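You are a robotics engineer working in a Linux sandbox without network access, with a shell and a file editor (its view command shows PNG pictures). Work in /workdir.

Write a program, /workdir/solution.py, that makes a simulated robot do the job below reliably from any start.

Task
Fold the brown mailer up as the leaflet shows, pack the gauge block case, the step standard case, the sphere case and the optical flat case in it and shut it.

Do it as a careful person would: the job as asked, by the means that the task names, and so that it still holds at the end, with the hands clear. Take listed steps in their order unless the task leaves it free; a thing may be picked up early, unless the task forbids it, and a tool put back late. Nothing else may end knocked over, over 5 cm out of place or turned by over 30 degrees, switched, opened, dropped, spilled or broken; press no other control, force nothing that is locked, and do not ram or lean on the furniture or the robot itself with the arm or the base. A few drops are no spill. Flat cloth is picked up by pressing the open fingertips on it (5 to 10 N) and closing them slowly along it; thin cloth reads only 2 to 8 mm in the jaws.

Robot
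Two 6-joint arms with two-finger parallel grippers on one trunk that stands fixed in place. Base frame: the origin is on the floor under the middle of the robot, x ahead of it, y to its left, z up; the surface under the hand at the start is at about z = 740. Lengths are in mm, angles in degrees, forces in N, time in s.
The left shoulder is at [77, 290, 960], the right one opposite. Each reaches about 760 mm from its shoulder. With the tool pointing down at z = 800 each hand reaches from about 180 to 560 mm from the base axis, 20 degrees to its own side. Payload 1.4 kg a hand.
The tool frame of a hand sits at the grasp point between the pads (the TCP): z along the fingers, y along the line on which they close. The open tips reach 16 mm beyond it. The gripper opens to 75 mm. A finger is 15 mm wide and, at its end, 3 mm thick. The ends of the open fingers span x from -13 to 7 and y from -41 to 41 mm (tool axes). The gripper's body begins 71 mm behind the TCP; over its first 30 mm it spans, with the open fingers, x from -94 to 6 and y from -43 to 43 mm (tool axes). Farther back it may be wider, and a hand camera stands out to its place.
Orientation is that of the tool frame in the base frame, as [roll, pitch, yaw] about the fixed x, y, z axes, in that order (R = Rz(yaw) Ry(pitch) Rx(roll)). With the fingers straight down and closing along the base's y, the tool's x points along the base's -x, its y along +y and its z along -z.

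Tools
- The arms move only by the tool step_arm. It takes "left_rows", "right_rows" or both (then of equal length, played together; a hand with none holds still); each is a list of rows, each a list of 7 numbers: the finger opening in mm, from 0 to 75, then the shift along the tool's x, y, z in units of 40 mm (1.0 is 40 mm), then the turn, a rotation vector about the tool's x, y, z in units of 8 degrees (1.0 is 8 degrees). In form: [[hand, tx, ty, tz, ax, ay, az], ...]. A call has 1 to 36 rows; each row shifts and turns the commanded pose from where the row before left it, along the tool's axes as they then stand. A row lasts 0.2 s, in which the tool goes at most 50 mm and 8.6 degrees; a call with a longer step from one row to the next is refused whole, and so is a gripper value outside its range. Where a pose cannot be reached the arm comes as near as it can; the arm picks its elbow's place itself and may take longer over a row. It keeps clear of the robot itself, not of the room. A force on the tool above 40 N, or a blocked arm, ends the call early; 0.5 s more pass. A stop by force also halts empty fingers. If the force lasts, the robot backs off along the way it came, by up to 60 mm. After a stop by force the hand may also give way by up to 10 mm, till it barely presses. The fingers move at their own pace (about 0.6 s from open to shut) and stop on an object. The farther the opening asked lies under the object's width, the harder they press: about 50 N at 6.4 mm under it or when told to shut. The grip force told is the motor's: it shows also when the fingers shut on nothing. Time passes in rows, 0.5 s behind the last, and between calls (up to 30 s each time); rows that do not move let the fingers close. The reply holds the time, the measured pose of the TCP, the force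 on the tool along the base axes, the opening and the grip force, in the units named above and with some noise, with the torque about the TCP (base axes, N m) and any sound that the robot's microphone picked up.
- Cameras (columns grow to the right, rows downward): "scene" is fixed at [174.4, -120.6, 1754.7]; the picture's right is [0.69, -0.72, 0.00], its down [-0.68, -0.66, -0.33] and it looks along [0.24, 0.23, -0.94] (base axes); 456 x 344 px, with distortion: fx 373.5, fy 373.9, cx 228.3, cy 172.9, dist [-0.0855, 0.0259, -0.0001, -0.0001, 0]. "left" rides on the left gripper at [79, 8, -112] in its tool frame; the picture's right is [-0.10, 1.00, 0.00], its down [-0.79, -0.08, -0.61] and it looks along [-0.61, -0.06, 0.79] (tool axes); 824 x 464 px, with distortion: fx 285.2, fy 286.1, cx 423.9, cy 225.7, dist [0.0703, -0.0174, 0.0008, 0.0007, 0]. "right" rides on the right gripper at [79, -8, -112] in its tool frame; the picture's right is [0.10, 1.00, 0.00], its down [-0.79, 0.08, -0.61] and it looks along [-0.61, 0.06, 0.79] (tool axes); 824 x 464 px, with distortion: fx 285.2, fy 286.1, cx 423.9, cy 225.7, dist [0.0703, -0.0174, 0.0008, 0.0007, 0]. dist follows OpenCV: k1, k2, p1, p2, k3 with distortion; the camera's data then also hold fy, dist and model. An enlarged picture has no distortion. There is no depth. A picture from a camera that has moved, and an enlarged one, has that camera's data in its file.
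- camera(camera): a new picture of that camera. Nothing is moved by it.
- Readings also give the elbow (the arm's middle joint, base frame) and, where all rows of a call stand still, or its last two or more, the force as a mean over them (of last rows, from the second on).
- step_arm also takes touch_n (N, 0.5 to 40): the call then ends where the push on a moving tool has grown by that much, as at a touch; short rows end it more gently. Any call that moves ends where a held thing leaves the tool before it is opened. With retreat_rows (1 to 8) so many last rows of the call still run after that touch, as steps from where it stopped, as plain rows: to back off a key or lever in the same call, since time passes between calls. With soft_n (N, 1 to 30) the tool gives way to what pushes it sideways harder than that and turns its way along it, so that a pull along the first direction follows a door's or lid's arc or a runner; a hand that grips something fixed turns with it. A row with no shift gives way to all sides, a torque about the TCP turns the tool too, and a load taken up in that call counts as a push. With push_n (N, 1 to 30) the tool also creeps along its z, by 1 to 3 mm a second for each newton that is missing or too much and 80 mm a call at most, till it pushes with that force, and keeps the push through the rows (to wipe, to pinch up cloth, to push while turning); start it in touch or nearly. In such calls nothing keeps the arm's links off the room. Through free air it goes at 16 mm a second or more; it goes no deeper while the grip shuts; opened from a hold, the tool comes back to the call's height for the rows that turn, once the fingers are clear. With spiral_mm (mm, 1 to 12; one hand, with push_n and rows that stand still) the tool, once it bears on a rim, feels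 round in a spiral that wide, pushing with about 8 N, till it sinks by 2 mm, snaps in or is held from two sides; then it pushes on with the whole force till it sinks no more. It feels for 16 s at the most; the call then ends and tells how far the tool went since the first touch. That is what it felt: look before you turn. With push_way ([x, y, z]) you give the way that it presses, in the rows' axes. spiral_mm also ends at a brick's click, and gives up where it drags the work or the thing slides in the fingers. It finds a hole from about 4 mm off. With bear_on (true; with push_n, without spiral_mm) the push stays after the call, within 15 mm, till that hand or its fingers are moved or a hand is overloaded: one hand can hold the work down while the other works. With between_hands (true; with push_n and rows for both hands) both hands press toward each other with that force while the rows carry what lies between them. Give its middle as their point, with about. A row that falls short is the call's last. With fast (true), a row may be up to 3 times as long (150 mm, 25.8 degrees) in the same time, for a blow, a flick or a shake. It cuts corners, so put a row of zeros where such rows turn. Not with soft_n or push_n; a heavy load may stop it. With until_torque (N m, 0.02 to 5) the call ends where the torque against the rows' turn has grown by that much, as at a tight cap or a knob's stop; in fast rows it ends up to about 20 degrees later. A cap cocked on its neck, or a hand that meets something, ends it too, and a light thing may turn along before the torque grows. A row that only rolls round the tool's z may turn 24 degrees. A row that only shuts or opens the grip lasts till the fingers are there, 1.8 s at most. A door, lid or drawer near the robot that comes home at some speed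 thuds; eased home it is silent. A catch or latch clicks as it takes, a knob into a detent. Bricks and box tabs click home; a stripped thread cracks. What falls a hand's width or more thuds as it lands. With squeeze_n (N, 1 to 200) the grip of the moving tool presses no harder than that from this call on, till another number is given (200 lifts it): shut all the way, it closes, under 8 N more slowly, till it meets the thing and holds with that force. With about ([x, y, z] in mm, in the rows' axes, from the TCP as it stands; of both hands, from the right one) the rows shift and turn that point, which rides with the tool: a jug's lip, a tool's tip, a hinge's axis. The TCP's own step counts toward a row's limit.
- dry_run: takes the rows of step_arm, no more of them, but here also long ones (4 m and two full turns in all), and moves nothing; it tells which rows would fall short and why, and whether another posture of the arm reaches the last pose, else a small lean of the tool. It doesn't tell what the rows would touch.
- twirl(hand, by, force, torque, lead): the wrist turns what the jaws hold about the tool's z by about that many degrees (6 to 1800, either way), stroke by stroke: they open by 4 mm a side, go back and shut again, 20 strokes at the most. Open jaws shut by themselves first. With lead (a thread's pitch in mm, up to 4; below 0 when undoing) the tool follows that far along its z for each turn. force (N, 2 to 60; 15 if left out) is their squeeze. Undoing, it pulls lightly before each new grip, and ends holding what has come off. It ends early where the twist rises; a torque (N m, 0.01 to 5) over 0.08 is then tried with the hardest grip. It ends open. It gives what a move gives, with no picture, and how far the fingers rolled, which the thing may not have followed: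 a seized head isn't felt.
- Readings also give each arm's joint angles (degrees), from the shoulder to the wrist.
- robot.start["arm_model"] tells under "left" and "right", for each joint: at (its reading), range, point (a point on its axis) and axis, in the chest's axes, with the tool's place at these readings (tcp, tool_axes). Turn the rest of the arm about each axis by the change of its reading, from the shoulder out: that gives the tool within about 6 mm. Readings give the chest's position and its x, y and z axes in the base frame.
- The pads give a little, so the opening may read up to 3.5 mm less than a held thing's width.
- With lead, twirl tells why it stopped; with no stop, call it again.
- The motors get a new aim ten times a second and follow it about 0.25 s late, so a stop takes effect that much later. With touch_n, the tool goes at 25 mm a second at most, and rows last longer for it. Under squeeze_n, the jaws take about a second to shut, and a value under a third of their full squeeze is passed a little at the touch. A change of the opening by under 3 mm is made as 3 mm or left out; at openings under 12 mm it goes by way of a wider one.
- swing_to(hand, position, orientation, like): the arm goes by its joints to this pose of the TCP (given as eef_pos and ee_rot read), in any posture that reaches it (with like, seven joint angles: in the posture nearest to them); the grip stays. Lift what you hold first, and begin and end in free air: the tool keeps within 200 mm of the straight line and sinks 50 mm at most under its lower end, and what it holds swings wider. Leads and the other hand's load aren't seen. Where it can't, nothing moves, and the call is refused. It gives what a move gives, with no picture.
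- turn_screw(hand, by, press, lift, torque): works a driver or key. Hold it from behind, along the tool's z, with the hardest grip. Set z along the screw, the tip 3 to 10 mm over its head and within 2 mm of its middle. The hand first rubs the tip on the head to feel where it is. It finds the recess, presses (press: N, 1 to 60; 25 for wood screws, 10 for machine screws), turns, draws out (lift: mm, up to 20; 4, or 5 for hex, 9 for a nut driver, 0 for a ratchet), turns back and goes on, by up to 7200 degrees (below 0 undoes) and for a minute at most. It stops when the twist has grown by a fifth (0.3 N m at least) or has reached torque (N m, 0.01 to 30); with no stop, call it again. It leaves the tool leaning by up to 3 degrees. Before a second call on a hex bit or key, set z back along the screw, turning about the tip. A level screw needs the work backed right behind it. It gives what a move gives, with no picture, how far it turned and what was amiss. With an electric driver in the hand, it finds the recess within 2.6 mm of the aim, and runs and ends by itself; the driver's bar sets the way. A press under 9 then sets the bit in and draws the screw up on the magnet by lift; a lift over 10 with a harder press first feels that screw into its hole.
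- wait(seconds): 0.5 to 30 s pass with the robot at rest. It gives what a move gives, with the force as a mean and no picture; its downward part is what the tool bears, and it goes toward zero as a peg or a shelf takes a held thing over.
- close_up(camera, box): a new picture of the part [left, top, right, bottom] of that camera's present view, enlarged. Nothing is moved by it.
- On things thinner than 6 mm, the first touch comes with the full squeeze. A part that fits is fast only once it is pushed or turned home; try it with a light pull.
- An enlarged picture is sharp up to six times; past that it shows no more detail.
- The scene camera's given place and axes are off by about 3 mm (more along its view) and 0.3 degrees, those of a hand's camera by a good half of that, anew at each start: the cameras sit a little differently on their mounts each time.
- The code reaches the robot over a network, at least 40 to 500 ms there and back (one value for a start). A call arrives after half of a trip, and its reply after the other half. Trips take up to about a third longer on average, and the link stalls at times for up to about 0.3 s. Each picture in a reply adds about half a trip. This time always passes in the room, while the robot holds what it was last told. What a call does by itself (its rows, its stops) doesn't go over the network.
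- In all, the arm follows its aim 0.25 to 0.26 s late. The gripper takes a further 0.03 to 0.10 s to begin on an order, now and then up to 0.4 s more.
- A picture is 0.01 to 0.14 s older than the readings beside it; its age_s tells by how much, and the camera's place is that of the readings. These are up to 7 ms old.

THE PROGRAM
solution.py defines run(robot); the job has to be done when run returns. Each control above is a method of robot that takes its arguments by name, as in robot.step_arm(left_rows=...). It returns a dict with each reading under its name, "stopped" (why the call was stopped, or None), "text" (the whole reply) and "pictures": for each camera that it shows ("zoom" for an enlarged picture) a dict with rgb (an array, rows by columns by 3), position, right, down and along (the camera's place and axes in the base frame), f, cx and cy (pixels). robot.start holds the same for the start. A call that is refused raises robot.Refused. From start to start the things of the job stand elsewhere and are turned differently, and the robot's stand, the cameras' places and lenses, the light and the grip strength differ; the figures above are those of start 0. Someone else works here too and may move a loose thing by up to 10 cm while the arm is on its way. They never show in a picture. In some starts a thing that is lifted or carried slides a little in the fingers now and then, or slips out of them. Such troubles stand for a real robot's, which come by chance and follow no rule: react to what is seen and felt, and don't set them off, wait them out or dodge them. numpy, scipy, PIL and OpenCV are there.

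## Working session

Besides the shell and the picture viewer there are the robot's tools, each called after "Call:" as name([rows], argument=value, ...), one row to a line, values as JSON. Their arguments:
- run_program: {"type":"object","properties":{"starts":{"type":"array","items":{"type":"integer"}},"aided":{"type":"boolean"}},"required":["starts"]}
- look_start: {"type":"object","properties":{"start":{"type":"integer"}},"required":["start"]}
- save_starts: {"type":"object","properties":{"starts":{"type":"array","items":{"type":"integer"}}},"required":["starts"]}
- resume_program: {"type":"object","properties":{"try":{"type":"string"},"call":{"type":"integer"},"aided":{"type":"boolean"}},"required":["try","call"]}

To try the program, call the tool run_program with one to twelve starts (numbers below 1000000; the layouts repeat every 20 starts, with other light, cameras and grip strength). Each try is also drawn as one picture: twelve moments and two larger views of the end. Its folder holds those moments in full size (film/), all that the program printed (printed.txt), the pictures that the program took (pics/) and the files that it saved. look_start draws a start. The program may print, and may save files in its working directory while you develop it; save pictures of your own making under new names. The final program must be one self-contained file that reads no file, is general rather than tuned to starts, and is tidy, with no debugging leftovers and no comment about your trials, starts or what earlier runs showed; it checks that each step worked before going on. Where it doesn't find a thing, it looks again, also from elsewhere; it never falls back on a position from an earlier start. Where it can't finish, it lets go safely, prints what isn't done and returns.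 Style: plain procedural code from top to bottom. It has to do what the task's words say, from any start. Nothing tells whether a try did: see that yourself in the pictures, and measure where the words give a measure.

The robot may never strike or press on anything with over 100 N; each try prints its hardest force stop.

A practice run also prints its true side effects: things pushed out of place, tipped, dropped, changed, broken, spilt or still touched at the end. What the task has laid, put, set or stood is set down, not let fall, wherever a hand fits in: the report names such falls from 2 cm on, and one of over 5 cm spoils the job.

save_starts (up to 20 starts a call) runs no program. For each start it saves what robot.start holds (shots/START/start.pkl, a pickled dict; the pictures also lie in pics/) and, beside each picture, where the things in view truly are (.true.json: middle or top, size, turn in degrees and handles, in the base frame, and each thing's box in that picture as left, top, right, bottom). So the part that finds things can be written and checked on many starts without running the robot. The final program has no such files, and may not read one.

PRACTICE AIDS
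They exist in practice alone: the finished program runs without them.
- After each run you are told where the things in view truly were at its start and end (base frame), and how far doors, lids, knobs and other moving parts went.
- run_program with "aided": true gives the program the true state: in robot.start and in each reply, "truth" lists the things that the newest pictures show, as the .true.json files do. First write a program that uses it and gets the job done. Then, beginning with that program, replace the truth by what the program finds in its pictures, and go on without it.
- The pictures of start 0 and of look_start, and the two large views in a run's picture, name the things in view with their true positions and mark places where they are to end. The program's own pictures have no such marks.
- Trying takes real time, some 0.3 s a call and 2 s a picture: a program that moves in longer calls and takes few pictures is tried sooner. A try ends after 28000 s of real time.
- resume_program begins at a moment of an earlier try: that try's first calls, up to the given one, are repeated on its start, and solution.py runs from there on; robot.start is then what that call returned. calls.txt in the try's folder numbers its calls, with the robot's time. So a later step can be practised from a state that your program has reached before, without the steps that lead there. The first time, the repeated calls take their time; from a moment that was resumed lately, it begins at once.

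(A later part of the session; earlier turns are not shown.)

```bash
cd /workdir; cat dev/p3.py dev/p4.py
```

```text
# ---------------------------------------------------------------- finding the cases

CASE_WIDTH = 36.0
CASES = {   # in the order of packing: the size, the hand that packs it, its place in the mailer and the tool's pitch there
    'step standard case': SimpleNamespace(length=50.0, height=18.0, hand='left', u=25, v=29, pitch=40),
    'sphere case': SimpleNamespace(length=36.0, height=24.0, hand='right', u=25, v=-34, pitch=40),
    'gauge block case': SimpleNamespace(length=58.0, height=20.0, hand='left', u=-17, v=28, pitch=20),
    'optical flat case': SimpleNamespace(length=42.0, height=18.0, hand='right', u=-17, v=-37, pitch=20)}
CELL = 5.0
MAP_X, MAP_Y = np.meshgrid(np.arange(100, 850, CELL), np.arange(-700, 700, CELL), indexing='ij')


def case_corners(name):
    """The frame of a case lies under its middle, with y along its length."""
    case = CASES[name]
    return np.array([(x * CASE_WIDTH / 2, y * case.length / 2, z) for z in (0, case.height) for x in (-1, 1) for y in (-1, 1)])


def case_colours(view, name):
    """Where a view shows the colour of a case, and where it shows the white of a label."""
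    warm, green, light = view.warm, view.green, view.light
    white = (warm > 0.09) & (warm < 0.47) & (np.abs(green) < 0.15) & (light > 0.25)
    own = {'gauge block case': (green < -0.15) & (warm > -0.2), 'step standard case': (warm < -0.38) & (green < 0.25),
           'sphere case': green > 0.2 - 0.1 * np.minimum(warm, 0), 'optical flat case': white}[name]
    return own & (light > 0.1), white


def fit_case(view, name, pose_at, starts, steps):
    """Lays a case's outline on its colour, from each of the starts. Gives its pose and how well it fits, up to 1."""
    own, white = case_colours(view, name)
    corners, inward = case_corners(name), invert(view.C)
    middle = carry(inward @ pose_at(starts[0]), corners.mean(0))
    zoom, centre = middle[2] / view.picture['f'] * 1.4, to_pixels(view.picture, middle)
    grid = (np.stack(np.meshgrid(np.arange(200), np.arange(200)), -1) - 100) / zoom + centre
    inside = ((grid > 0) & (grid < own.shape[::-1])).all(-1)
    own, white, other, ground = [sample(mask.astype(np.float32), grid) * inside for mask in (
        own, white, ~own & ~white & (view.light > 0), view.card | (view.warm < 0.09) & (np.abs(view.green) < 0.14) & (view.light > 0.3))]

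    def cover(x, points):
        mask = np.zeros((200, 200), np.uint8)
        fill_hull(mask, (to_pixels(view.picture, carry(inward @ pose_at(x), points)) - centre) * zoom + 100)
        return mask

    evidence, label = own - other, corners[4:] * (0.55, 0.55, 1)
    x, _ = max((climb(lambda x: cv2.mean(evidence * cover(x, corners) + (white - 1) * cover(x, label))[0], x, steps, 4)
                for x in starts), key=lambda found: found[1])
    body = cover(x, corners)
    around = cv2.dilate(body, np.ones((17, 17), np.uint8)) - cv2.dilate(body, np.ones((5, 5), np.uint8))
    filled = cv2.morphologyEx(np.maximum(own, white), cv2.MORPH_CLOSE, np.ones((7, 7), np.uint8))
    return pose_at(x), min(cv2.mean(filled, body)[0], cv2.mean(own, body)[0] / 0.4, cv2.mean(white, cover(x, label))[0] ** 2,
                           cv2.mean(ground, around)[0] + 0.3, 1 - cv2.mean(own, around)[0])


def spot_case(view, name):
    """The poses at which a view may show a case, each with how well it fits."""
    own = cv2.morphologyEx(case_colours(view, name)[0].astype(np.uint8), cv2.MORPH_OPEN, np.ones((3, 3), np.uint8))
    _, _, stats, centres = cv2.connectedComponentsWithStats(cv2.morphologyEx(own, cv2.MORPH_CLOSE, np.ones((5, 5), np.uint8)))
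    found, picture = [], view.picture
    lens = np.array([[picture['f'], 0, picture['cx']], [0, picture['fy'], picture['cy']], [0, 0, 1]])
    for area, centre in zip(stats[1:, 4], centres[1:]):
        ray = view.C[:3, :3] @ np.r_[cv2.undistortPoints(centre[None], lens, np.array(picture['dist'], float)).ravel(), 1]
        depth = (TABLE + CASES[name].height / 2 - view.C[2, 3]) / min(ray[2], -0.01)
        x, y, _ = view.C[:3, 3] + depth * ray
        if 150 < x < 800 and abs(y) < 600 and unit(ray)[2] < -0.5 and 400 < area * (depth / picture['f']) ** 2 < 6000:
            found.append(fit_case(view, name, lambda p: on_table(*p), [(x, y, yaw) for yaw in (0, 45, 90, 135)], (4, 4, 12)))
    return found


def bare_table(view):
    """The cells of the map that a view shows as bare table top."""
    X = carry(invert(view.C), np.stack([MAP_X, MAP_Y, np.full_like(MAP_X, TABLE)], -1))
    pixels = to_pixels(view.picture, X)
    table = (view.warm > -0.2) & (view.warm < 0.08) & (np.abs(view.green) < 0.08) & (view.light > 0.55)
    inside = (np.hypot(X[..., 0], X[..., 1]) < 1.7 * X[..., 2]) & ((pixels > 0) & (pixels < table.shape[::-1])).all(-1)
    return inside & (sample(table.astype(np.float32), pixels) > 0.5)


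# ---------------------------------------------------------------- working on the mailer

TIP, HEEL = (0, 0, 16), (5, 0, 16)
BACK_WALL_PLACE, FRONT_WALL_PLACE, BOX_PLACE = on_table(340, -17, 0), on_table(428, -35, 0), on_table(390, 0, 0)


def cs(degrees):
    return np.cos(np.radians(degrees)), np.sin(np.radians(degrees))


def angle_of(crease):
    return job.angles.get(crease, 0.0)


def at(hand, place, yaw=0, pitch=0, roll=0, point=TIP, force=None):
    """A stop in the mailer's frame. It is told as for the left hand, and mirrored for the right one."""
    s = SIGN[hand]
    mirror = np.array([1.0, s, 1.0])
    T = job.M @ tool_at(place * mirror, attitude(s * yaw, pitch, s * roll), point * mirror)
    return T if force is None else (T, job.M[:3, :3] @ (force * mirror), point * mirror)


def shifted(T, by):
    return pose(T[:3, 3] + by, T[:3, :3])


def ready(hand):
    return at(hand, (-40, 200, 130), -70, 20)


def lookout(hand):
    return tool_at([job.M[0, 3] - 30, job.M[1, 3] + SIGN[hand] * 215, TABLE + 205], attitude(-15 * SIGN[hand], 5))


def lift(*hands, by=100):
    """Takes the load off the hands and raises them."""
    aims = {hand: job.arms[hand].aim for hand in hands}
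    move({hand: [T, shifted(T, by * UP)] for hand, T in aims.items()})


def survey(*loose, hands=HANDS):
    """Looks at the mailer from the sides, and fits its pose and its creases. The loose ones were just worked on."""
    for hand in hands:
        job.arms[hand].grip = 0
    for attempt in range(3):
        move({hand: [shifted(lookout(hand), (40 * attempt, 0, 0))] * 2 for hand in hands}, step=40)
        for hand in hands:
            resync(hand)
        views, expected = [look(hand) for hand in hands], (job.M, job.angles)
        fit_mailer(views, loose)
        if disagreement(views) > 0.06:
            job.M, job.angles = expected
            search_mailer(views, 120, 40)
            fit_mailer(views, loose if attempt == 0 else tuple(dict.fromkeys([*loose, *job.angles])))
        if disagreement(views) < 0.06 + 0.02 * attempt:
            return
        job.M, job.angles = expected
    raise Unfinished('the mailer was lost from sight, or is out of shape')


def hold(hand, u, v, yaw=-80, pitch=25, roll=0, force=20, brace=0):
    """Pins the card to the table with the fingertips."""
    move({hand: [at(hand, (u, v, w), yaw, pitch, roll, HEEL) for w in (100, 30, 14)]})
    settle(hand, within=2)
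    move({hand: [at(hand, (u, v, 3), yaw, pitch, roll, HEEL, (0, 0, -f)) for f in (0, 2)]}, step=3)
    move({hand: at(hand, (u, v, 3), yaw, pitch, roll, HEEL, (0, -brace, -force))}, step=12)


def hold_floor(hand, force, brace=0):
    job.arms[hand].grip = 0
    hold(hand, -14, 33, 0, 27, -15, force, brace)


def drag(goal):
    """Slides the mailer toward a pose on the table, with two fingertips on one of its side flaps."""
    seats = [(hand, v, yaw) for hand in HANDS for v, yaw in ((180, -90), (178, -60), (172, -30))]
    shift = goal @ invert(job.M)
    hand, v, yaw = max(seats, key=lambda s: min(ease(s[0], D @ at(s[0], (0, s[1], 3), s[2], 22)) for D in (np.eye(4), shift)))
    job.arms[hand].grip = 70
    hold(hand, 0, v, yaw, 22, force=10)
    aim = job.arms[hand].aim
    pull = 3 * unit((shift @ aim - aim)[:3, 3] + 1e-6)
    seat = invert(job.M) @ aim
    move({hand: [(blend(job.M, goal, s) @ seat, pull * (s < 1) - 10 * UP, HEEL) for s in (0, 0.3, 0.6, 0.9, 1, 1)]}, step=15)
    job.M = blend(job.M, goal, 0.85)
    lift(hand)


def bring_to(goal):
    """Slides the mailer to where the arms can work on it."""
    for _ in range(6):
        far, turned = apart(job.M, goal)
        if far < 12 and turned < 4:
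            return
        drag(blend(job.M, goal, min(1.2, 1 + 10 / max(far, 1))))
        survey()
    if apart(job.M, goal)[0] > 25:
        raise Unfinished('the mailer does not slide')


def pry(hand, u, edge, crease, angles, pitch=0):
    """Pushes the outer pad against the card's edge and lifts it by friction, round a crease that runs along u."""
    def spot(v, w, force=None):
        return at(hand, (u, v, w), 0, pitch * (1 + min(w, 40) / 50), -10, (pitch / 5, 37.5, 16), force)

    job.arms[hand].grip = 75
    move({hand: [spot(edge + 12, 120), spot(edge + 8, 45), spot(edge + 8, 45)]})
    if not glance(hand):
        return False
    move({hand: [spot(edge + 6, 25), spot(edge + 6, 10)]})
    settle(hand)
    move({hand: [spot(edge + 6, 0), spot(edge + 6, 0, (0, 0, -4))]}, step=3)
    way = [spot(edge, 0, (0, -f, -4)) for f in (2, 4, 6, 8, 8, 8)]
    for c, s in map(cs, angles):
        way.append(spot(crease + (edge - crease) * c, (edge - crease) * s, (0, -5 * c - s, c - 5 * s)))
    move({hand: way})
    job.robot.wait(seconds=5)
    return True


# ---------------------------------------------------------------- the front and the back wall

def on_ear(wall, angle, ear, slant, camera, press=None):
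    """The stop at which the left fingers lie in the plane of a wall's left ear, slanted toward the wall's crease.
    The camera is on the crease's side (1) or on the far side (-1)."""
    out, (c, s) = PANELS[wall][2][0], cs(slant)
    x, z = camera * np.array([-out * c, s, 0]), np.array([-out * s, -c, 0])
    radius = 35 if slant * camera > 0 else 25
    frame = job.M @ panel_frames({wall: angle, f'left {wall} ear': ear})[f'left {wall} ear']
    T = frame @ tool_at((out * (54 + radius), 110, THICK / 2), np.c_[x, np.cross(z, x), z])
    return T if press is None else (T, -press * UP, carry(invert(T) @ job.M, (out * 50, 80, 0)))


def beside(T, v, w):
    return shifted(T, job.M[:3, :3] @ (0, v, w))


def grip_ear(T, dip):
    """Scoops an ear up with the lower finger and takes it by its faces. Tells whether the ear is in the jaws."""
    job.arms['left'].grip = 36
    move({'left': [blend(beside(T, 50, 70), ready('left'), 0.25), beside(T, 45, 8 - dip)]})
    settle('left')
    move({'left': [beside(T, 38, -dip), beside(T, 6, -dip), beside(T, 0, 1), beside(T, 0, 1)]}, step=10)
    set_grip('left', 0, squeeze_n=200)
    return job.reply['left_opening'] > 1.2


def let_go_ear():
    T = job.arms['left'].aim
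    move({'left': T})
    set_grip('left', 30)
    move({'left': [beside(T, 40, 8), blend(beside(T, 60, 70), ready('left'), 0.25), ready('left')]})


def start_wall(wall):
    """Pries the left ear of a flat wall up, and lifts the wall by it so far that it stays off the table."""
    out, ear = PANELS[wall][2][0], f'left {wall} ear'
    low, swung = ((0, 1), 54) if wall == 'back' else ((30, -1), 62)
    job.arms['right'].grip = 0
    hold('right', out * 77, 70)
    if angle_of(ear) < 14:
        if not pry('left', out * 77, 134, 85, (5, 10, 15, 22, 30, 40, 50, 55)):
            lift(*HANDS)
            return
        move({'left': at('left', (out * 77, 150, 60), 0, 0, -10, (0, 37.5, 16))})
    gripped = grip_ear(on_ear(wall, 0, 52, *low), 3)
    lift('right')
    move({'right': ready('right')}, step=40)
    if gripped:
        move({'left': [on_ear(wall, angle, 52, *low, 5) for angle in (0, 10, 20, 30, 40, 50, swung, swung)]})
        job.robot.wait(seconds=10)
        move({'left': [on_ear(wall, angle, 42, *low, 3) for angle in (45, 35, 30)]})
        job.angles.update({wall: 28, ear: 30})
    let_go_ear()


def swing_wall(wall):
    """Takes a wall by its left ear and folds it far over, so that it springs back to upright."""
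    ear, rest = f'left {wall} ear', angle_of(wall)
    bent = 35 if rest < 45 else angle_of(ear)

    def swing(*angles):
        move({'left': [on_ear(wall, angle, np.interp(angle, (rest, 90, 150), (bent, 0, -14)), 28, 1,
                              np.interp(angle, (21, 150), (5, 8))) for angle in angles]})

    move({hand: ready(hand) for hand in HANDS}, step=40)
    if grip_ear(on_ear(wall, rest, bent, 28, 1), 0):
        swing(rest, *[angle for angle in (45, 70) if angle > rest], 90, 110, 130, 143, 143)
        job.robot.wait(seconds=10)
        swing(130, 110, 100, 92)
        job.angles.update({wall: 76, ear: 0})
    let_go_ear()


def raise_wall(wall, place):
    for _ in range(6):
        if angle_of(wall) > 66:
            return
        bring_to(place)
        (start_wall if angle_of(wall) < 14 else swing_wall)(wall)
        survey(wall, f'left {wall} ear')
    raise Unfinished(f'the {wall} wall does not stand')


# ---------------------------------------------------------------- the ears

def behind_ear(hand, wall, ear, push=True):
    """The stop at which the fingertips bear on the outer face of an ear."""
    out = PANELS[wall][2][0]
    frame = panel_frames({wall: 82, f'left {wall} ear': ear})[f'left {wall} ear']
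    radius, height, pitch, roll = [np.interp(ear, (0, 45, 90, 160), values) for values in
                                   ((40, 38, 35, 34), (31, 26, 18, 14), (56, 56, 50, 45), (-20, 5, 12, 22))]
    force = frame[:3, 2] * (0.4 + ear / 200) if push else None
    return at(hand, carry(frame, (out * (54 + height), 85 + radius, -3.5)), -90, pitch, out * roll, TIP, force)


def fold_ear(hand, wall):
    job.arms[hand].grip = 0
    first, side = behind_ear(hand, wall, -18, False), job.M[:3, 1] * SIGN[hand]
    move({hand: [blend(shifted(first, 50 * side + 70 * UP), ready(hand), 0.25), shifted(first, 30 * side + 8 * UP), first]})
    move({hand: [behind_ear(hand, wall, ear) for ear in (0, 22, 45, 67, 90, 110, 130, 155, 155)]}, step=15)
    job.robot.wait(seconds=10)
    move({hand: [behind_ear(hand, wall, ear, ear > 120) for ear in (150, 130, 110, 90, 70)]}, step=20)
    move({hand: shifted(job.arms[hand].aim, 50 * side + 70 * UP)})
    job.angles[f'{hand} {wall} ear'] = 88


def nudge_front(hand):
    """Pushes the front wall upright from outside."""
    def spot(u, w, force=None):
        return at(hand, (u, 55, w), -35, 35, 0, TIP, force)

    job.arms[hand].grip = 0
    move({hand: [spot(-95, 110), spot(-90, 38)]})
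    move({hand: [spot(-70, 38, (0.5, 0, 0)), spot(-61, 38, (1.5, 0, 0)), spot(-61, 38, (1.5, 0, 0))]}, step=10)
    move({hand: [spot(-90, 38), spot(-95, 110)]})


def nudge_back(hand):
    """Pulls the back wall upright by the lid's far end."""
    def spot(u, v, w=183):
        return at(hand, (u, v, w), -90, 55)

    lean = 54 + 185 / np.tan(np.radians(angle_of('back')))
    job.arms[hand].grip = 75
    move({hand: [spot(lean - 20, 170, 200), spot(lean, 110), spot(lean, 50)]})
    move({hand: [spot(-15, 50), spot(-15, 50)]}, step=20)
    move({hand: [spot(62, 50), spot(62, 110), spot(30, 170, 200)]})


def fold_ears():
    for hand in HANDS:
        bring_to(BOX_PLACE)
        hold_floor(OTHER[hand], 14)
        move({hand: ready(hand)}, step=40)
        for wall in ('front', 'back'):
            fold_ear(hand, wall)
        if hand == 'right':
            move({hand: ready(hand)}, step=40)
            nudge_back(hand)
            move({hand: ready(hand)}, step=40)
            nudge_front(hand)
        lift(OTHER[hand])
        survey('front', 'back')


# ---------------------------------------------------------------- the side walls

def by_side(hand, v, w, roll, inward=0, down=0, finger=1, u=-18):
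    """The stop at which the outer fingertip (1), the inner one (-1) or the point between them works on a side flap."""
    return at(hand, (u, v, w), 0, 26, roll, (4, finger * job.arms[hand].grip / 2, 16), (0, -inward, -down))


def round_side(hand, angle, radius, roll, along=0, finger=0):
    c, s = cs(angle)
    return by_side(hand, 88.2 + radius * c, 1.5 + radius * s, roll, along * s, -along * c, finger, -22)


def crease_side(hand):
    """Pries a side flap up, pinches it at its root and creases the outer wall and the wall's top."""
    arm = job.arms[hand]
    if not pry(hand, -8, 208, 150, (5, 10, 15, 22, 30, 45, 60, 75, 90), 15):
        return False
    move({hand: [by_side(hand, *s, u=-12) for s in ((185, 75, -10), (218, 60, -20), (215, 12, -25))]}, step=20)
    arm.grip = 44
    move({hand: [by_side(hand, 222, 10, -50, u=-22), by_side(hand, 188, 12, -50, u=-22), round_side(hand, 20, 100, -45, 1, 1),
                 round_side(hand, 45, 100, -35, 1, 1)]}, step=15)
    move({hand: round_side(hand, 45, 55, -35)}, step=15)
    arm.grip = 0
    move({hand: [round_side(hand, 45, 55, -35, 1.5)] * 6}, step=8, squeeze_n=25)
    pinched = 1.2 < job.reply[hand + '_opening'] < 6
    if pinched:
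        move({hand: [round_side(hand, 60, 55, -20, 1.7), round_side(hand, 80, 55, -2, 1.7)]}, step=8)
        job.robot.wait(seconds=5)
        move({hand: [round_side(hand, *s) for s in ((60, 56, 0, 0), (40, 57, 3, -1), (20, 58, 8, -2))]}, step=8)
        move({hand: [by_side(hand, *s, 0, 3, 0, -22) for s in ((146, 5, 12), (145.5, 4, 20), (145.5, 4, 20))]}, step=8, squeeze_n=200)
        job.robot.wait(seconds=10)
    arm.grip = 25
    move({hand: [by_side(hand, *s, finger=0) for s in ((145.5, 6, 15), (140, 40, 5), (135, 115, 0))[0 if pinched else 2:]]}, step=15)
    return pinched


def roll_side(hand):
    """Stands the outer wall up and rolls the flap over the ears into the box."""
    arm = job.arms[hand]
    arm.grip = 55
    move({hand: [by_side(hand, *s, -1) for s in ((175, 110, -30, 0, 0), (160, 76, -40, 0, 0), (120, 76, -40, 1, 0),
                                                 (90, 78, -40, 1.5, 0.5))]}, step=15)
    for v, w, roll, arm.grip, inward, down in ((116, 40, -40, 50, 2, 0.5), (100, 46, -40, 42, 2.5, 1), (89.7, 46, -40, 35, 2.5, 1),
                                               (89.7, 37, -36, 31, 2.5, 3), (89.7, 28, -20, 28, 2.5, 5), (89.7, 16, 0, 25, 2.5, 5)):
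        move({hand: by_side(hand, v, w, roll, inward, down)}, step=8)


def lock_side(hand):
    """Pinches a rolled wall flat and presses its tabs into their slots. Tells whether they clicked."""
    def pinch(down, squeeze):
        move({hand: [by_side(hand, 84.8, 15, 0, 0, down, 0)] * 5}, step=8, squeeze_n=squeeze)

    job.heard = ''
    for squeeze, down in ((9, 18), (11, 22), (14, 26)):
        job.arms[hand].grip = 0
        pinch(0, 200)
        pinch(-7, 200)
        pinch(0, 200)
        pinch(0, squeeze)
        pinch(down, squeeze)
        pinch(0, squeeze)
        if 'click' in job.heard:
            break
    set_grip(hand, 30, squeeze_n=200)
    lift(hand)
    return 'click' in job.heard


def fold_side(hand):
    hold_floor(OTHER[hand], 20, 3.5)
    if not crease_side(hand):
        raise Unfinished(f'the {hand} side flap was not caught')
    roll_side(hand)
    locked = lock_side(hand)
    lift(OTHER[hand])
    if not locked:
        raise Unfinished(f'the {hand} side wall did not lock')
    job.angles.update({hand + ' outer': 90, hand + ' top': 85, hand + ' inner': 95, 'front': 88, 'back': 88})
    survey('back')
```

```bash
cd /workdir; cat dev/p5.py dev/p6.py dev/p7.py
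```

```text
# ---------------------------------------------------------------- handling the cases

def view_table():
    """Looks the table over from both sides: maps its bare parts and finds the cases that show."""
    views = []
    for hand in HANDS:
        job.arms[hand].grip = 0
    for x, y, pitch in ((290, 240, -3), (400, 330, 10)):
        move({hand: [pose([x, SIGN[hand] * y, 985], attitude(0, pitch))] * 2 for hand in HANDS}, step=40)
        views += [look(hand) for hand in HANDS]
    job.bare = cv2.morphologyEx(np.any([bare_table(view) for view in views], 0).astype(np.uint8), cv2.MORPH_OPEN, np.ones((3, 3)))
    for name in CASES:
        found = [(T, fit) for view in views for T, fit in spot_case(view, name) if fit > 0.68]
        if found:
            job.cases[name] = max(found, key=lambda a: sum(fit for T, fit in found if apart(T, a[0])[0] < 15) + a[1])[0]
        else:
            job.cases.pop(name, None)


def find_case(name):
    """Looks for a case all over the table, if need be from other places."""
    view_table()
    for x, y, yaw in ((330, 400, -40), (460, 220, 0), (330, 120, 30), (260, 330, -90)):
        for hand in HANDS:
            if name not in job.cases:
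                move({hand: [pose([x, SIGN[hand] * y, 990], attitude(SIGN[hand] * yaw, 10))] * 2}, step=40)
                T, fit = max(spot_case(look(hand), name), key=lambda a: a[1], default=(None, 0))
                move({hand: parked(hand)}, step=40)
                if fit > 0.68:
                    job.cases[name] = T
    if name not in job.cases:
        raise Unfinished(f'the {name} was not found')


def grip_on_case(yaw, pitch):
    """The tool's pose in a case's frame."""
    return turn_about_up(yaw) @ tool_at((2 - pitch / 5, 0, 6), attitude(0, pitch), HEEL)


def turn_about_up(yaw):
    return pose((0, 0, 0), turn(UP, yaw))


def drawn_back(T, by):
    return T @ pose((0, 0, -by))


def width_across(name, yaw):
    return CASE_WIDTH if yaw % 180 else CASES[name].length


def finger_room(name, yaw):
    """How far the open fingertips stay from the other cases."""
    spread = min(width_across(name, yaw) + 18, 75) / 2 + 5
    tips = carry(job.cases[name] @ turn_about_up(yaw), [(x, y, 0) for x in (-20, 0, 15) for y in (-spread, spread)])
    gaps = [np.linalg.norm(np.maximum(np.abs(carry(invert(T), tips)[:, :2]) - case_corners(other)[-1, :2], 0), axis=1).min()
            for other, T in job.cases.items() if other != name]
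    return min(gaps, default=100)


def choose_grip(name, hands, yaws, pitches, goal):
    """The hand, yaw and pitch that suit best to take a case and to put it at the goal, and how well they suit."""
    def suit(hand, yaw, pitch):
        grip = grip_on_case(yaw, pitch)
        T = job.cases[name] @ grip
        return min(ease(hand, T), ease(hand, drawn_back(T, 95)), 3 * finger_room(name, yaw) - 6, 30,
                   max(ease(hand, goal @ turn_about_up(half) @ grip) for half in (0, 180))) - pitch / 10

    best = max(((hand, yaw, pitch) for hand in hands for yaw in yaws for pitch in pitches), key=lambda c: suit(*c))
    return best, suit(*best)


def pick_case(name, hand, yaw, pitch):
    """Takes a case after a last look at it. Gives the tool's pose in the case's frame, or None if it was not there."""
    arm, width, grip = job.arms[hand], width_across(name, yaw), grip_on_case(yaw, pitch)
    arm.grip = 75
    near = drawn_back(job.cases[name] @ grip, 95)
    move({hand: [shifted(near, 50 * UP), near, near]}, step=40)
    start = job.cases[name]
    T, fit = fit_case(look(hand), name, lambda x: moved(start, x), [(0, 0, 0), (0, 0, 25), (0, 0, -25)], (4, 4, 8))
    if fit > 0.65 and apart(T, start)[0] < 25 and apart(T, start)[1] < 40:
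        job.cases[name] = T
        arm.grip = min(width + 18, 75)
        move({hand: [drawn_back(T @ grip, 45), drawn_back(T @ grip, 25)]})
        settle(hand)
        move({hand: [T @ grip] * 2}, step=6)
        settle(hand, within=2)
        set_grip(hand, 0, squeeze_n=35)
        if width - 5 < job.reply[hand + '_opening'] < width + 3:
            return invert(T) @ where(hand)
        set_grip(hand, arm.grip + min(width + 18, 75), squeeze_n=200)
    move({hand: shifted(near, 50 * UP)})
    return None


def holds_case(hand):
    return job.reply[hand + '_opening'] > CASE_WIDTH - 6


def put_case(name, hand, grip, goal, height):
    """Carries a case at a height to the goal and sets it down. Tells whether it stayed in the fingers all the way."""
    arm, width = job.arms[hand], job.reply[hand + '_opening']
    there = goal @ grip
    for stop in (shifted(arm.aim, height * UP), *[shifted(there, height * UP)] * 2):
        if not (move({hand: stop}, step=20) and holds_case(hand)):
            set_grip(hand, 75, squeeze_n=200)
            lift(hand, by=max(0, TABLE + 150 - arm.aim[2, 3]))
            return False
    view, now = look(hand), where(hand)
    T, fit = fit_case(view, name, lambda x: nudge(now, np.array([x[0], 0, x[1], 0, x[2], 0])) @ invert(grip), [(0, 0, 0)], (3, 3, 4))
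    if fit > 0.5:
        there = goal @ invert(T) @ now
    move({hand: shifted(there, min(height, 70) * UP)})
    settle(hand)
    move({hand: shifted(there, 10 * UP)}, step=10)
    settle(hand, within=1.5)
    move({hand: [there, (there, -3 * UP, TIP), (there, -3 * UP, TIP)]}, step=4)
    held = holds_case(hand)
    move({hand: (there, -1.5 * UP, TIP)})
    set_grip(hand, min(width + 9, 75), squeeze_n=200)
    move({hand: [shifted(there, 30 * UP)]}, step=10)
    move({hand: [shifted(there, 110 * UP)]})
    job.cases[name] = goal
    return held


# ---------------------------------------------------------------- making room

def cells_within(points):
    mask = np.zeros(MAP_X.shape, np.uint8)
    fill_hull(mask, (np.asarray(points)[:, 1::-1] - (MAP_Y[0, 0], MAP_X[0, 0])) / CELL)
    return mask


def work_area():
    """The cells that the mailer passes over, and those that the hands come low over while they fold it."""
    area = cells_within(carry(BOX_PLACE, [(u, v, 0) for u in (-200, 155) for v in (-345, 345)]))
    for s in np.linspace(0, 1.1, 8):
        for outline in OUTLINES:
            area |= cells_within(carry(blend(job.M, BACK_WALL_PLACE, s), np.c_[outline, np.zeros(len(outline))]))
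    return cv2.dilate(area, np.ones((5, 5), np.uint8))


def waiting_place(name, hand, area):
    """A bare place outside the area, from which a hand can take a case as packing needs it."""
    free = job.bare | cv2.dilate(cells_within(carry(job.cases[name], case_corners(name))), np.ones((5, 5), np.uint8))
    for other, T in job.cases.items():
        if other != name:
            free &= 1 - cv2.dilate(cells_within(carry(T, case_corners(other))), np.ones((3, 3), np.uint8))
    size = np.array([CASE_WIDTH, CASES[name].length]) / 2
    fits = [cv2.erode(mask, np.ones(2 * np.ceil((size + margin) / CELL).astype(int) + 1, np.uint8), borderValue=0)
            for mask, margin in ((free, (8, 18)), (1 - area, (0, 0)))]
    cells = np.argwhere(fits[0] & fits[1])
    places = np.c_[MAP_X[tuple(cells.T)], MAP_Y[tuple(cells.T)]]
    for x, y in places[np.argsort(np.linalg.norm(places - (480, SIGN[hand] * 290), axis=1))][:400:3]:
        if min(ease(hand, on_table(x, y, 0) @ grip_on_case(0, pitch)) for pitch in (25, CASES[name].pitch)) > 8:
            return on_table(x, y, 0)
    raise Unfinished(f'there is no room for the {name} to wait')


def set_aside(name, area):
    for _ in range(5):
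        if name not in job.cases:
            find_case(name)
        hand = CASES[name].hand
        goal = waiting_place(name, hand, area)
        (_, yaw, pitch), _ = choose_grip(name, [hand], (0, 90, 180, 270), (10, 25, 35), goal)
        grip = pick_case(name, hand, yaw, pitch)
        if grip is not None:
            goal = max((goal @ turn_about_up(half) for half in (0, 180)), key=lambda T: ease(hand, T @ grip))
            if put_case(name, hand, grip, goal, 40):
                return
        find_case(name)
    raise Unfinished(f'the {name} could not be moved aside')


def make_room():
    """Moves the cases out of the way of the folding."""
    view_table()
    area = work_area()
    for name in CASES:
        set_aside(name, area)
    survey()


# ---------------------------------------------------------------- packing

def seat_of(name):
    return job.M @ pose((CASES[name].u, CASES[name].v, THICK))


def pack_case(name):
    case = CASES[name]
    for _ in range(5):
        yaws = (0, 90, 180, 270) if case.length == CASE_WIDTH else (0, 180)
        (hand, yaw, pitch), _ = choose_grip(name, [case.hand], yaws, [case.pitch], seat_of(name))
        grip = pick_case(name, hand, yaw, pitch)
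        if grip is not None and put_case(name, hand, grip, seat_of(name) @ turn_about_up(-yaw), 85):
            survey()
            return
        find_case(name)
    raise Unfinished(f'the {name} could not be packed')


# ---------------------------------------------------------------- shutting

def grip_wall(hand):
    """Holds the box by one of its side walls."""
    def spot(w, force=None):
        return at(hand, (-27, 85, w), 0, 35, 0, HEEL, force)

    job.arms[hand].grip = 36
    move({hand: [spot(130), spot(75), spot(42)]})
    set_grip(hand, 0, squeeze_n=200)
    move({hand: spot(42, (0, 0, -12))}, step=12)


def let_go_wall(hand):
    move({hand: job.arms[hand].aim})
    set_grip(hand, 36)
    lift(hand)


def behind_wing(hand, wing, push=True):
    """The stop at which the fingertips bear on the outer face of a wing of the lid."""
    frame = panel_frames({'back': 89, 'lid': 10 * cs(wing)[0] * push, 'left wing': wing})['left wing']
    yaw = np.interp(wing, (0, 45, 90, 155), (-100, -85, -65, -35))
    return at(hand, carry(frame, (158, 113, -3)), yaw, 57, 0, TIP, frame[:3, 2] * (1.8 + wing / 150) if push else None)


def fold_wing(hand, most):
    arm, side = job.arms[hand], job.M[:3, 1] * SIGN[hand]
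    arm.grip, first = 0, behind_wing(hand, -25, False)
    move({hand: [ready(hand), shifted(first, 60 * side + 30 * UP), first]})
    move({hand: [behind_wing(hand, wing) for wing in (0, 22, 45, 67, 90, 110, 125, most - 12, most - 12)]}, step=15)
    bias = arm.bias
    settle(hand, within=1.5)
    move({hand: [behind_wing(hand, most)] * 2}, step=6)
    job.robot.wait(seconds=10)
    arm.bias = bias
    move({hand: [behind_wing(hand, wing, wing > 120) for wing in (130, 110, 90, 60)]}, step=20)
    move({hand: shifted(arm.aim, 50 * side + 40 * UP)})
    job.angles[hand + ' wing'] = 0.58 * most + 3


def on_lid(hand, lid, tuck, panel, place, roll, finger, force=None, v=0):
    """The stop at which a fingertip is at a place of the lid or the tuck flap: the back finger (1) or the front one (-1)."""
    frame = panel_frames({'back': 89, 'lid': lid, 'tuck': tuck})[panel]
    return at(hand, carry(frame, (place[0], v, place[1])), -90, 45, roll, (5, finger * job.arms[hand].grip / 2, 16), force)


def crease_tuck(hand):
    spot = lambda lid, tuck, along=245: on_lid(hand, lid, tuck, 'tuck', (along, 1.5), lid + tuck, 0, v=40)
    job.arms[hand].grip = 50
    move({hand: [spot(0, 0, 310), spot(0, 0)]})
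    set_grip(hand, 0)
    move({hand: [spot(-tuck / 12, tuck) for tuck in (20, 40, 60, 90, 90)]}, step=12)
    job.robot.wait(seconds=3)
    move({hand: [spot(-tuck / 12, tuck) for tuck in (60, 45)]}, step=12)
    set_grip(hand, 40)
    move({hand: spot(-5, 45, 300)})


def on_tuck(hand, lid, tuck, roll, moments, along=249.5, off=0):
    """The stop at which the front fingertip bears on the tuck flap, with these moments on the lid's crease and its own."""
    frames = panel_frames({'back': 89, 'lid': lid, 'tuck': tuck})
    place = carry(frames['tuck'], (along, 0, 0))
    levers = [place - carry(frames[name], (*PANELS[name][1], THICK / 2)) for name in ('lid', 'tuck')]
    back, up = np.linalg.solve([(-w, u) for u, _, w in levers], moments)
    return on_lid(hand, lid, tuck, 'tuck', (along, -off), roll, -1, np.array([back, 0, up]), -20)


def hold_rim(hand):
    job.arms[hand].grip = 0
    spot = lambda w, force=None: at(hand, (-20, 84, w), 0, 25, -32, HEEL, force)
    move({hand: [spot(130), spot(80), spot(68)]})
    settle(hand)
    move({hand: [spot(61.5, (0, 0, -f)) for f in (0, 2)]}, step=3)
    move({hand: spot(61.5, (0, 0, -16))}, step=12)


def shut_lid(hand, most):
    arm = job.arms[hand]
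    def go(*stops, step=8, **options):
        move({hand: list(stops)}, step=step, **options)
    arm.grip = 0
    first = on_tuck(hand, 0, 35, 55, (0, 0), 258, 8)[0]
    go(pose(first[:3, 3] + 40 * UP, first[:3, :3]), first, step=30)
    go(*[on_tuck(hand, 0, *s, 256, 3) for s in ((50, 55, (0, 50)), (70, 55, (0, 100)), (90, 50, (0, 130)))])
    go(*[on_tuck(hand, -3, *s, 256, 3) for s in ((110, 45, (0, 140)), (most, 45, (0, 140)))])
    settle(hand)
    job.robot.wait(seconds=3)
    go(*[on_tuck(hand, 0, *s, 256, 3) for s in ((90, 40, (0, 30)), (50, 20, (0, 0)))], step=15)
    arm.grip = 55
    rest = 0.58 * most - 4
    moments = lambda lid, tuck: (140 * np.clip(lid / 24, 0, 1), 140 * np.clip((tuck - rest + 14) / (most - rest + 14), 0, 1))
    state = lambda lid, tuck, roll: on_tuck(hand, lid, tuck, roll, moments(lid, tuck))
    go(state(0, rest - 20, 0), step=15)
    go(state(0, 85, -5), state(5, 105, -10))
    arm.grip = 48
    go(state(35, 110, 8), state(50, 112, 22))
    settle(hand)
    arm.grip = 43
    go(state(62, 112, 32), state(70, 106, 39))
    top = lambda lid, roll, force: on_lid(hand, lid, 0, 'lid', (189, 0), roll, 1, np.array([0, 0, -force]), -20)
    go(top(72, 35, 2), top(74, 0, 2.5))
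    go(top(90, 0, 3))
    go(top(90, 0, 8))
    job.robot.wait(seconds=10)
    go(top(90, 0, 0), top(80, 0, 0), top(50, 0, 0))


def fold_lid_flaps():
    for hand in HANDS:
        grip_wall(OTHER[hand])
        fold_wing(hand, 150)
        if hand == 'right':
            move({hand: ready(hand)}, step=40)
            crease_tuck(hand)
            job.angles['tuck'] = 45
        let_go_wall(OTHER[hand])
        survey(hand + ' wing', 'lid', 'tuck')


def shut_mailer():
    hold_rim('right')
    move({'left': ready('left')}, step=40)
    shut_lid('left', 125)
    lift(*HANDS)
    job.angles.update(lid=90, tuck=88)
    survey('lid')
    if angle_of('lid') < 85:
        raise Unfinished('the lid is not shut')


# ---------------------------------------------------------------- the job

def begin(robot):
    job.robot, job.reply = robot, robot.start
    job.arms = {hand: make_arm(robot.start, hand) for hand in HANDS}
    job.angles, job.tints, job.cases, job.heard = {}, {}, {}, ''


STEPS = [
    ('finding the mailer', find_blank),
    ('making room', make_room),
    ('bringing the mailer into reach', lambda: (bring_to(BACK_WALL_PLACE), find_blank(known=True))),
    ('the back wall', lambda: raise_wall('back', BACK_WALL_PLACE)),
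    ('the front wall', lambda: raise_wall('front', FRONT_WALL_PLACE)),
    ('the ears', fold_ears),
    ('the right side wall', lambda: fold_side('right')),
    ('the left side wall', lambda: fold_side('left')),
    *[('packing the ' + name, lambda name=name: pack_case(name)) for name in CASES],
    ('the wings and the tuck flap', fold_lid_flaps),
    ('shutting the lid', shut_mailer)]
```

```bash
cd /workdir; cat dev/dbg.py dev/all.py dev/mk.sh dev/off.py dev/data.py dev/geo.py dev/t_cases.py
```

```text
# ================= development helpers
import pickle, base64, time, zlib, sys, traceback
np.set_printoptions(precision=1, suppress=True, linewidth=200)
SHORT={'front wall':'front','back wall':'back','outer wall':'outer','inner wall':'inner','wall top':'top','lid wing':'wing','tuck flap':'tuck','lid flap':'tuck'}
LOGF=[]; LOG=[]; AIMS=[]
def log(*a):
    if not LOGF: LOGF.append(open('log.txt','w'))
    print(*a,file=LOGF[0]); LOGF[0].flush()
def truth():
    out={}
    for t in job.reply.get('truth',[]):
        n=t['name'].replace('brown mailer ','')
        for a,b in SHORT.items(): n=n.replace(a,b)
        out[n]=t
    return out
def abbr(k): return k if ' ' not in k else k[0].upper()+''.join(w[:2] if i<len(k.split())-2 else w[:3] for i,w in enumerate(k.split()[1:]))
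SEEN={}
def changes():
    out=[]
    for k,v in sorted(truth().items()):
        if 'now' in v: val=np.array([v['now']]); txt='%s=%.0f'%(abbr(k),v['now'])
        elif 'centre' in v and (k=='brown mailer' or k.endswith('case')):
            val=np.r_[v['centre'],v['yaw'],v.get('tilt',0)]; txt='%s(%d,%d,%d,%d%s)'%('M' if k[0]=='b' else k[:2],*v['centre'][:2],v['centre'][2]-740,(v['yaw']+270)%360-180,' t%d'%v['tilt'] if v.get('tilt') else '')
        else: continue
        if np.abs(val-SEEN.get(k,0*val)).max()>1.4: SEEN[k]=val; out.append(txt)
    return ' '.join(out)
def save():
    pickle.dump((job.robot.count,{k:v for k,v in vars(job).items() if k not in ('robot','reply')}),open('ck_%d.pkl'%job.robot.count,'wb'))
def caller():
    f=sys._getframe(2)
    while f.f_code.co_name in ('go','swing','pinch','<lambda>'): f=f.f_back
    return f.f_code.co_name
def fmt(v): return '('+','.join('%.0f'%x for x in v)+')'
def status(hand):
    arm=job.arms[hand]; pt=arm.load[3:] if arm.load[3:].any() else TIP; M=getattr(job,'M',np.eye(4))
    T=invert(M)@where(hand); A=invert(M)@arm.aim
    return '%s%s e%s F%s o%.1f'%(hand[0],fmt(carry(T,pt)),fmt(carry(T,pt)-carry(A,pt)),fmt(-M[:3,:3].T@job.reply[hand+'_force']),job.reply[hand+'_opening'])
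_move=move
def move(ways,*a,**k):
    r=_move(ways,*a,**k); c=caller()
    if c not in ('settle','calibrate'): log('#%d'%job.robot.count,c,*[status(h) for h in ways],changes())
    return r
_set_grip=set_grip
def set_grip(hand,*a,**k):
    r=_set_grip(hand,*a,**k); log('#%d'%job.robot.count,caller(),'grip',hand[0],job.reply[hand+'_opening'],changes()); return r
_command_for=command_for
def command_for(arm,T,load):
    AIMS.append((job.robot.count,getattr(job,'tag',''),arm is job.arms['left'],T,arm.grip)); return _command_for(arm,T,load)
_look=look
def look(camera):
    v=_look(camera)
    LOG.append(dict(count=job.robot.count,camera=camera,position=list(v.picture['position']),C=v.C,truth=truth(),tag=caller(),M=getattr(job,'M',None),angles=dict(job.angles),opening=job.reply.get(camera+'_opening'),tints=dict(job.tints),cases=dict(job.cases)))
    return v
def xyz(M): return '(%.1f,%.1f,%.1f)'%(M[0,3],M[1,3],vector_of(M[:3,:3])[2])
_fit_mailer=fit_mailer
def fit_mailer(views,loose):
    t0=time.time(); _fit_mailer(views,loose); t=truth(); m=t.get('brown mailer')
    log('#%d'%job.robot.count,'FIT',xyz(job.M),'true'+fmt((*m['centre'][:2],m['yaw']+90)) if m else '','dis %.3f'%disagreement(views),
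        *['%s=%.0f~%.0f%s'%(abbr(k),a,job.doubt[k],'[%.0f]'%t[k]['now'] if k in t else '') for k,a in job.angles.items()],'%.1fs'%(time.time()-t0))
_survey=survey
def survey(*a,**k):
    _survey(*a,**k); save()
_glance=glance
def glance(hand):
    M=job.M; r=_glance(hand); log('#%d'%job.robot.count,'GLANCE',xyz(invert(M)@job.M),r); return r
_fit_errors=fit_errors
def fit_errors(arm):
    r=_fit_errors(arm)
    if len(r)>1: log('CALIB',r,'e',arm.errors[:18],'seat',arm.seat[:2,3])
    return r
_fit_case=fit_case
def fit_case(view,name,*a):
    T,q=_fit_case(view,name,*a); t=truth().get(name)
    if caller()!='spot_case': log('#%d'%job.robot.count,'CASE',name[:6],caller(),T[:3,3],'%.0f tilt %.0f q %.2f'%(vector_of(T[:3,:3])[2],np.degrees(np.arccos(min(1,T[2,2]))),q),t and (t['centre'],t['yaw']+90,t['tilt']))
    return T,q
class Counting:
    def __init__(s,robot,count=0): s.robot=robot; s.start=robot.start; s.Refused=robot.Refused; s.count=count
    def __getattr__(s,name):
        f=getattr(s.robot,name)
        def g(**k):
            s.count+=1; r=f(**k)
            if 'truth' in r and hasattr(job,'reply'): job.reply['truth']=r['truth']
            if r.get('stopped') and 'as was asked' not in r['stopped']: print(' STOPPED',s.count,r['stopped'][:110]); log('STOPPED',s.count,r['stopped'][:200])
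            for key in r if not r.get('stopped') else ():
                if not ('joints allow' in key or 'times; it has' in key or 'mean force' in key or key in ('taken','stops so far','t','stopped','text','pictures','truth','chest position','chest axes') or key.split('_')[-1] in ('pos','rot','force','torque','opening','joint angles','elbow')): log('NOTE',s.count,key,':',str(r[key])[:200])
            return r
        return g
def restore(robot):
    count,state=pickle.loads(zlib.decompress(base64.b64decode(globals()['STATE'])))
    vars(job).update(state); job.robot=Counting(robot,count); job.reply=robot.start
def steps(first=0,last=99):
    done=[]
    try:
        for k,(name,step) in list(enumerate(STEPS))[first:last+1]:
            job.tag=name; log('=====',k,name,'call',job.robot.count); done.append('%d@%d'%(k,job.robot.count)); step(); save()
        print('DONE',*done)
    except Unfinished as e: print('FAILED',job.robot.count,e,*done)
    except Exception: print('CRASH',job.robot.count,traceback.format_exc()[-700:],*done)
    pickle.dump(LOG,open('views.pkl','wb')); pickle.dump(AIMS,open('aims.pkl','wb'))
def run(robot):
    begin(Counting(robot)); steps()
#!/bin/bash
# mk.sh [-c checkpoint.pkl] files...
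cd /workdir
CK=""
if [ "$1" = "-c" ]; then CK=$2; shift 2; fi
cat "$@" > solution.py
if [ -n "$CK" ]; then python3 -c "
import base64,zlib,sys
print('STATE=%r'%base64.b64encode(zlib.compress(open('$CK','rb').read())))" >> solution.py; fi
python3 -m py_compile solution.py
# offline loader: exec the parts, no robot
import pickle,sys,json,glob
def load(*parts):
    g={}
    exec(''.join(open('/workdir/dev/%s.py'%p).read() for p in parts),g); return g
import sys; sys.path.insert(0,'/workdir/dev')
from off import *
import numpy as np,cv2,os
def views_of(run):
    d=glob.glob('/workdir/runs/%s*'%run)[0]; log=pickle.load(open(d+'/views.pkl','rb'))
    pics=[(f,json.load(open(f))) for f in sorted(glob.glob(d+'/pics/*.json'),key=lambda f:int(os.path.basename(f).split('_')[0])) if '.true' not in f]
    k=0; first={}
    for f,j in pics:
        if 'dist' in j: first.setdefault(f.split('_')[-1][:-5],j)
    for e in log:
        while k<len(pics) and not (np.allclose(pics[k][1]['position'],e['position']) and not os.path.basename(pics[k][0]).startswith('000')): k+=1
        if k==len(pics): print('no picture for',e['count']); break
        f,j=pics[k]; k+=1
        e['file']=f[:-5]+'.png'; e['json']=j
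    return [e for e in log if 'file' in e]
def picture_of(e):
    p=dict(e['json']); p['rgb']=cv2.imread(e['file'])[...,::-1].copy(); return p
def rebuild(G,e,C=None,opening=0):
    """the view of a logged picture"""
    p=picture_of(e); cam=e['camera']; hidden=np.zeros(p['rgb'].shape[:2],np.uint8)
    if cam!='scene':
        mount=G['pose']([79,8*G['SIGN'][cam],-112],np.array([[-0.0995*G['SIGN'][cam],0.995,0],[-0.787,-0.0787*G['SIGN'][cam],-0.612],[-0.609,-0.0609*G['SIGN'][cam],0.791]]).T)
        for part in G['hand_shape'](e.get('opening',opening)): G['fill_hull'](hidden,G['to_pixels'](p,G['carry'](G['invert'](mount),part)))
        hidden=cv2.dilate(hidden,np.ones((9,9),np.uint8))
    return G['make_view'](cam,p,e['C'] if C is None else C,hidden>0)

# ================= offline geometry (dev only)
from scipy.spatial import cKDTree
def _poly_pts(poly,h):
    poly=np.array(poly,float); pts=[np.linspace(a,b,max(1,int(np.linalg.norm(b-a)/h*1.5)),endpoint=False) for a,b in zip(poly,np.roll(poly,-1,0))]
    lo,hi=poly.min(0),poly.max(0)
    g=[(x,y) for x in np.arange(lo[0],hi[0],h) for y in np.arange(lo[1],hi[1],h) if cv2.pointPolygonTest(poly.astype(np.float32),(x,y),False)>0]
    return np.vstack(pts+([np.array(g)] if g else []))
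def _box(x,y,z,h=8):
    ax=[np.linspace(a,b,max(2,int((b-a)/h)+2)) for a,b in (x,y,z)]
    G=np.stack(np.meshgrid(*ax,indexing='ij'),-1); m=np.ones(G.shape[:3],bool); m[1:-1,1:-1,1:-1]=False
    return G[m]
def _cyl(a,b,r,h=10):
    a,b=np.array(a,float),np.array(b,float); d=unit(b-a); e=unit(np.cross(d,[.3,.5,.8])); f=np.cross(d,e)
    ph=np.linspace(0,2*np.pi,int(6.3*r/h)+2,endpoint=False); ring=np.outer(np.cos(ph),e)+np.outer(np.sin(ph),f)
    return np.vstack([p+r*ring for p in np.linspace(a,b,int(np.linalg.norm(b-a)/h)+2)]+[a+r/2*ring,b+r/2*ring])
_F=_poly_pts([(6,16),(-6,16),(-22,-8),(-52,-35),(-90,-52),(-90,-62),(6,-62)],5)
_FT=np.interp(-_F[:,1],[-16,10,35,55],[2.7,8,18,27])
_BODY=np.vstack([_box((-94,7),(-48,48),(-85,-62)),_cyl((-44,0,-85),(-44,0,-135),30),_box((-20,95),(-12,12),(-135,-118)),_box((66,98),(-22,22),(-140,-105))])
def finger_pts(op): return np.vstack([np.c_[_F[:,0],s*(op/2+t),_F[:,1]] for s in (1,-1) for t in (0*_FT,_FT)])
def hand_pts(T,op): return carry(T,np.vstack([finger_pts(op),_BODY]))
def arm_pts(hand,q):
    T,ax,pt=chain(job.arms[hand],q); z=ax[5]*np.sign(ax[5]@T[:3,2]); w=pt[5]-z*35; out=unit(pt[4]-w)
    return np.vstack([_cyl(pt[5],pt[5]-z*62,31),_cyl(w,w+out*85,31),_cyl(pt[3]-ax[3]*36,pt[3]+ax[3]*36,33),_cyl(pt[3],w+out*60,28),_cyl(pt[3],pt[2]+(pt[3]-pt[2])*.1,36,16)])
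PANEL_PTS={n:_poly_pts(PANELS[n][3],5) for n in NAMES}
def card_pts(ang,M=None):
    fr=panel_frames(ang); M=job.M if M is None else M
    return {n:carry(M@fr[n],np.c_[p,np.full(len(p),1.5)]) for n,p in PANEL_PTS.items()}
def gap(A,B): return cKDTree(A).query(B,distance_upper_bound=150)[0].min()
Q0=np.array([25.0,45,80,45,90,0])
def examine(poses,ang=None,ops={},quiet=False,tag=''):
    """poses: hand -> stop. prints joints, room, clearances."""
    res={}; clouds={}; cmd={}
    for h,stop in poses.items():
        T,F,pt=stop if isinstance(stop,tuple) else (stop,np.zeros(3),np.zeros(3))
        a=job.arms[h]; q,short=solve_true(a,T,Q0); _,ax,P=chain(a,q)
        dq=jacobian(ax,P,carry(T,pt))[:3].T@F/1000/STIFFNESS; qc=q+dq
        room=-short if short>.5 else min(min((x-a.limits[:,0]).min(),(a.limits[:,1]-x).min(),x[2]-12) for x in (q,qc))
        H=hand_pts(T,ops.get(h,0)); A=arm_pts(h,q); clouds[h]=np.vstack([H,A]); Tc=chain(a,qc)[0]
        cmd[h]=(hand_pts(Tc,ops.get(h,0)),arm_pts(h,qc))
        far=np.linalg.norm(H-carry(T,(0,0,16)),axis=1)>ops.get(h,0)/2+14
        r=dict(q=q,room=room,off=apart(Tc,T),table=clouds[h][np.r_[far,np.ones(len(A),bool)]][:,2].min()-TABLE,minx=min(clouds[h][:len(H)+400,0].min(),cmd[h][0][:,0].min()))
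        if ang is not None:
            tr=cKDTree(clouds[h]); tf=cKDTree(clouds[h][np.r_[far,np.ones(len(A),bool)]])
            r['card']={n:round(tf.query(p,distance_upper_bound=60)[0].min()-1.5) for n,p in card_pts(ang).items() if tf.query(p,distance_upper_bound=14)[0].min()<14}
        res[h]=r
    if len(poses)==2:
        res['hands']=gap(clouds['left'],clouds['right']); res['cmd']=min(gap(cmd['left'][1],np.vstack(cmd['right'])),gap(cmd['right'][1],np.vstack(cmd['left'])))
    if not quiet:
        print(tag,*['%s q%s room %.0f off %.0f/%.0f tab %.0f x %.0f %s |'%(h[0],res[h]['q'].round().astype(int).tolist(),res[h]['room'],*res[h]['off'],res[h]['table'],res[h]['minx'],res[h].get('card','')) for h in poses],*['%s %.0f'%(k,min(res[k],999)) for k in ('hands','cmd') if k in res])
    res['clouds']=clouds
    return res
def draw(res,ang,size=420,scale=0.85):
    """three views in the mailer's frame: from the front, from the left, from above"""
    Mi=invert(job.M); ims=[]
    fr=panel_frames(ang)
    for ax in (((0,-1,0),(0,0,-1),(0,0,110)),((-1,0,0),(0,0,-1),(20,0,110)),((0,-1,0),(-1,0,0),(20,0,0))):
        im=np.full((size,size,3),255,np.uint8); A=np.array(ax[:2],float); P=lambda X:((X-ax[2])@A.T*scale+size/2)
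        for h,c in (('left',(230,150,150)),('right',(150,200,150))):
            if h in res['clouds']:
                for p in P(carry(Mi,res['clouds'][h])).astype(int): cv2.circle(im,tuple(p.tolist()),1,c,-1)
        for n in NAMES:
            o=np.array(PANELS[n][3],float); cv2.polylines(im,[(P(carry(fr[n],np.c_[o,np.full(len(o),1.5)]))*8).astype(np.int32)],True,(0,60,140),1,cv2.LINE_AA,shift=3)
        ims.append(im)
    return np.hstack(ims)
def offline(x=370,y=0,yaw=0):
    st=pickle.load(open('/workdir/shots/0/start.pkl','rb')); job.arms={h:make_arm(st,h) for h in HANDS}; job.M=on_table(x,y,yaw); job.angles={}
import sys; sys.path.insert(0,'/workdir/dev')
from data import *
G=load('p1','p2','p3'); globals().update(G)
import time
np.set_printoptions(precision=1,suppress=True,linewidth=200)
maps=[]
for s in (1,7,14,19):
    L=views_of('064_start%d'%s); job.tints={}; known={}
    for e in L: known.update(e['truth'])
    m=known['brown mailer']; D=L[-1]['M']@invert(on_table(*m['centre'][:2],m['yaw']+90))
    over=[e for e in L if e['tag']=='over'][:4]; close=[e for e in L if e['tag']=='close']
    V=[rebuild(G,e) for e in over]; W=[rebuild(G,e,opening=75) for e in close]; t=time.time()
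    for n in CASES:
        T=D@on_table(*known[n]['centre'][:2],known[n]['yaw']+90); out=[]
        for vs in (V,W):
            for k,v in enumerate(vs):
                for F,q in spot_case(v,n):
                    d=invert(T)@F; yaw=(vector_of(d[:3,:3])[2]+90)%180-90
                    if n[:2]=='sp': yaw=(yaw+45)%90-45
                    if np.linalg.norm(d[:2,3])<15: out.append('%d:%.2f(%.1f,%.1f,%.0f)'%(k,q,*d[:2,3],yaw))
                    elif q>0.45: out.append('%d:FALSE %.2f@%d,%d'%(k,q,*F[:2,3]))
            out.append('|')
        print(s,n[:6],*out)
    print('%.1fs'%(time.time()-t))
    maps.append(np.any([bare_table(v) for v in V],0)[::-1,::-1].astype(np.uint8)*255)
im=W[0].picture['rgb'][...,::-1].copy(); im[W[0].light==0]//=3; im[W[0].light==0]+=np.uint8([60,0,0])
cv2.imwrite('pics/t.png',np.hstack([cv2.cvtColor(np.vstack([np.hstack(maps[:2]),np.hstack(maps[2:])]),8),cv2.resize(im,(533,300))]))
```

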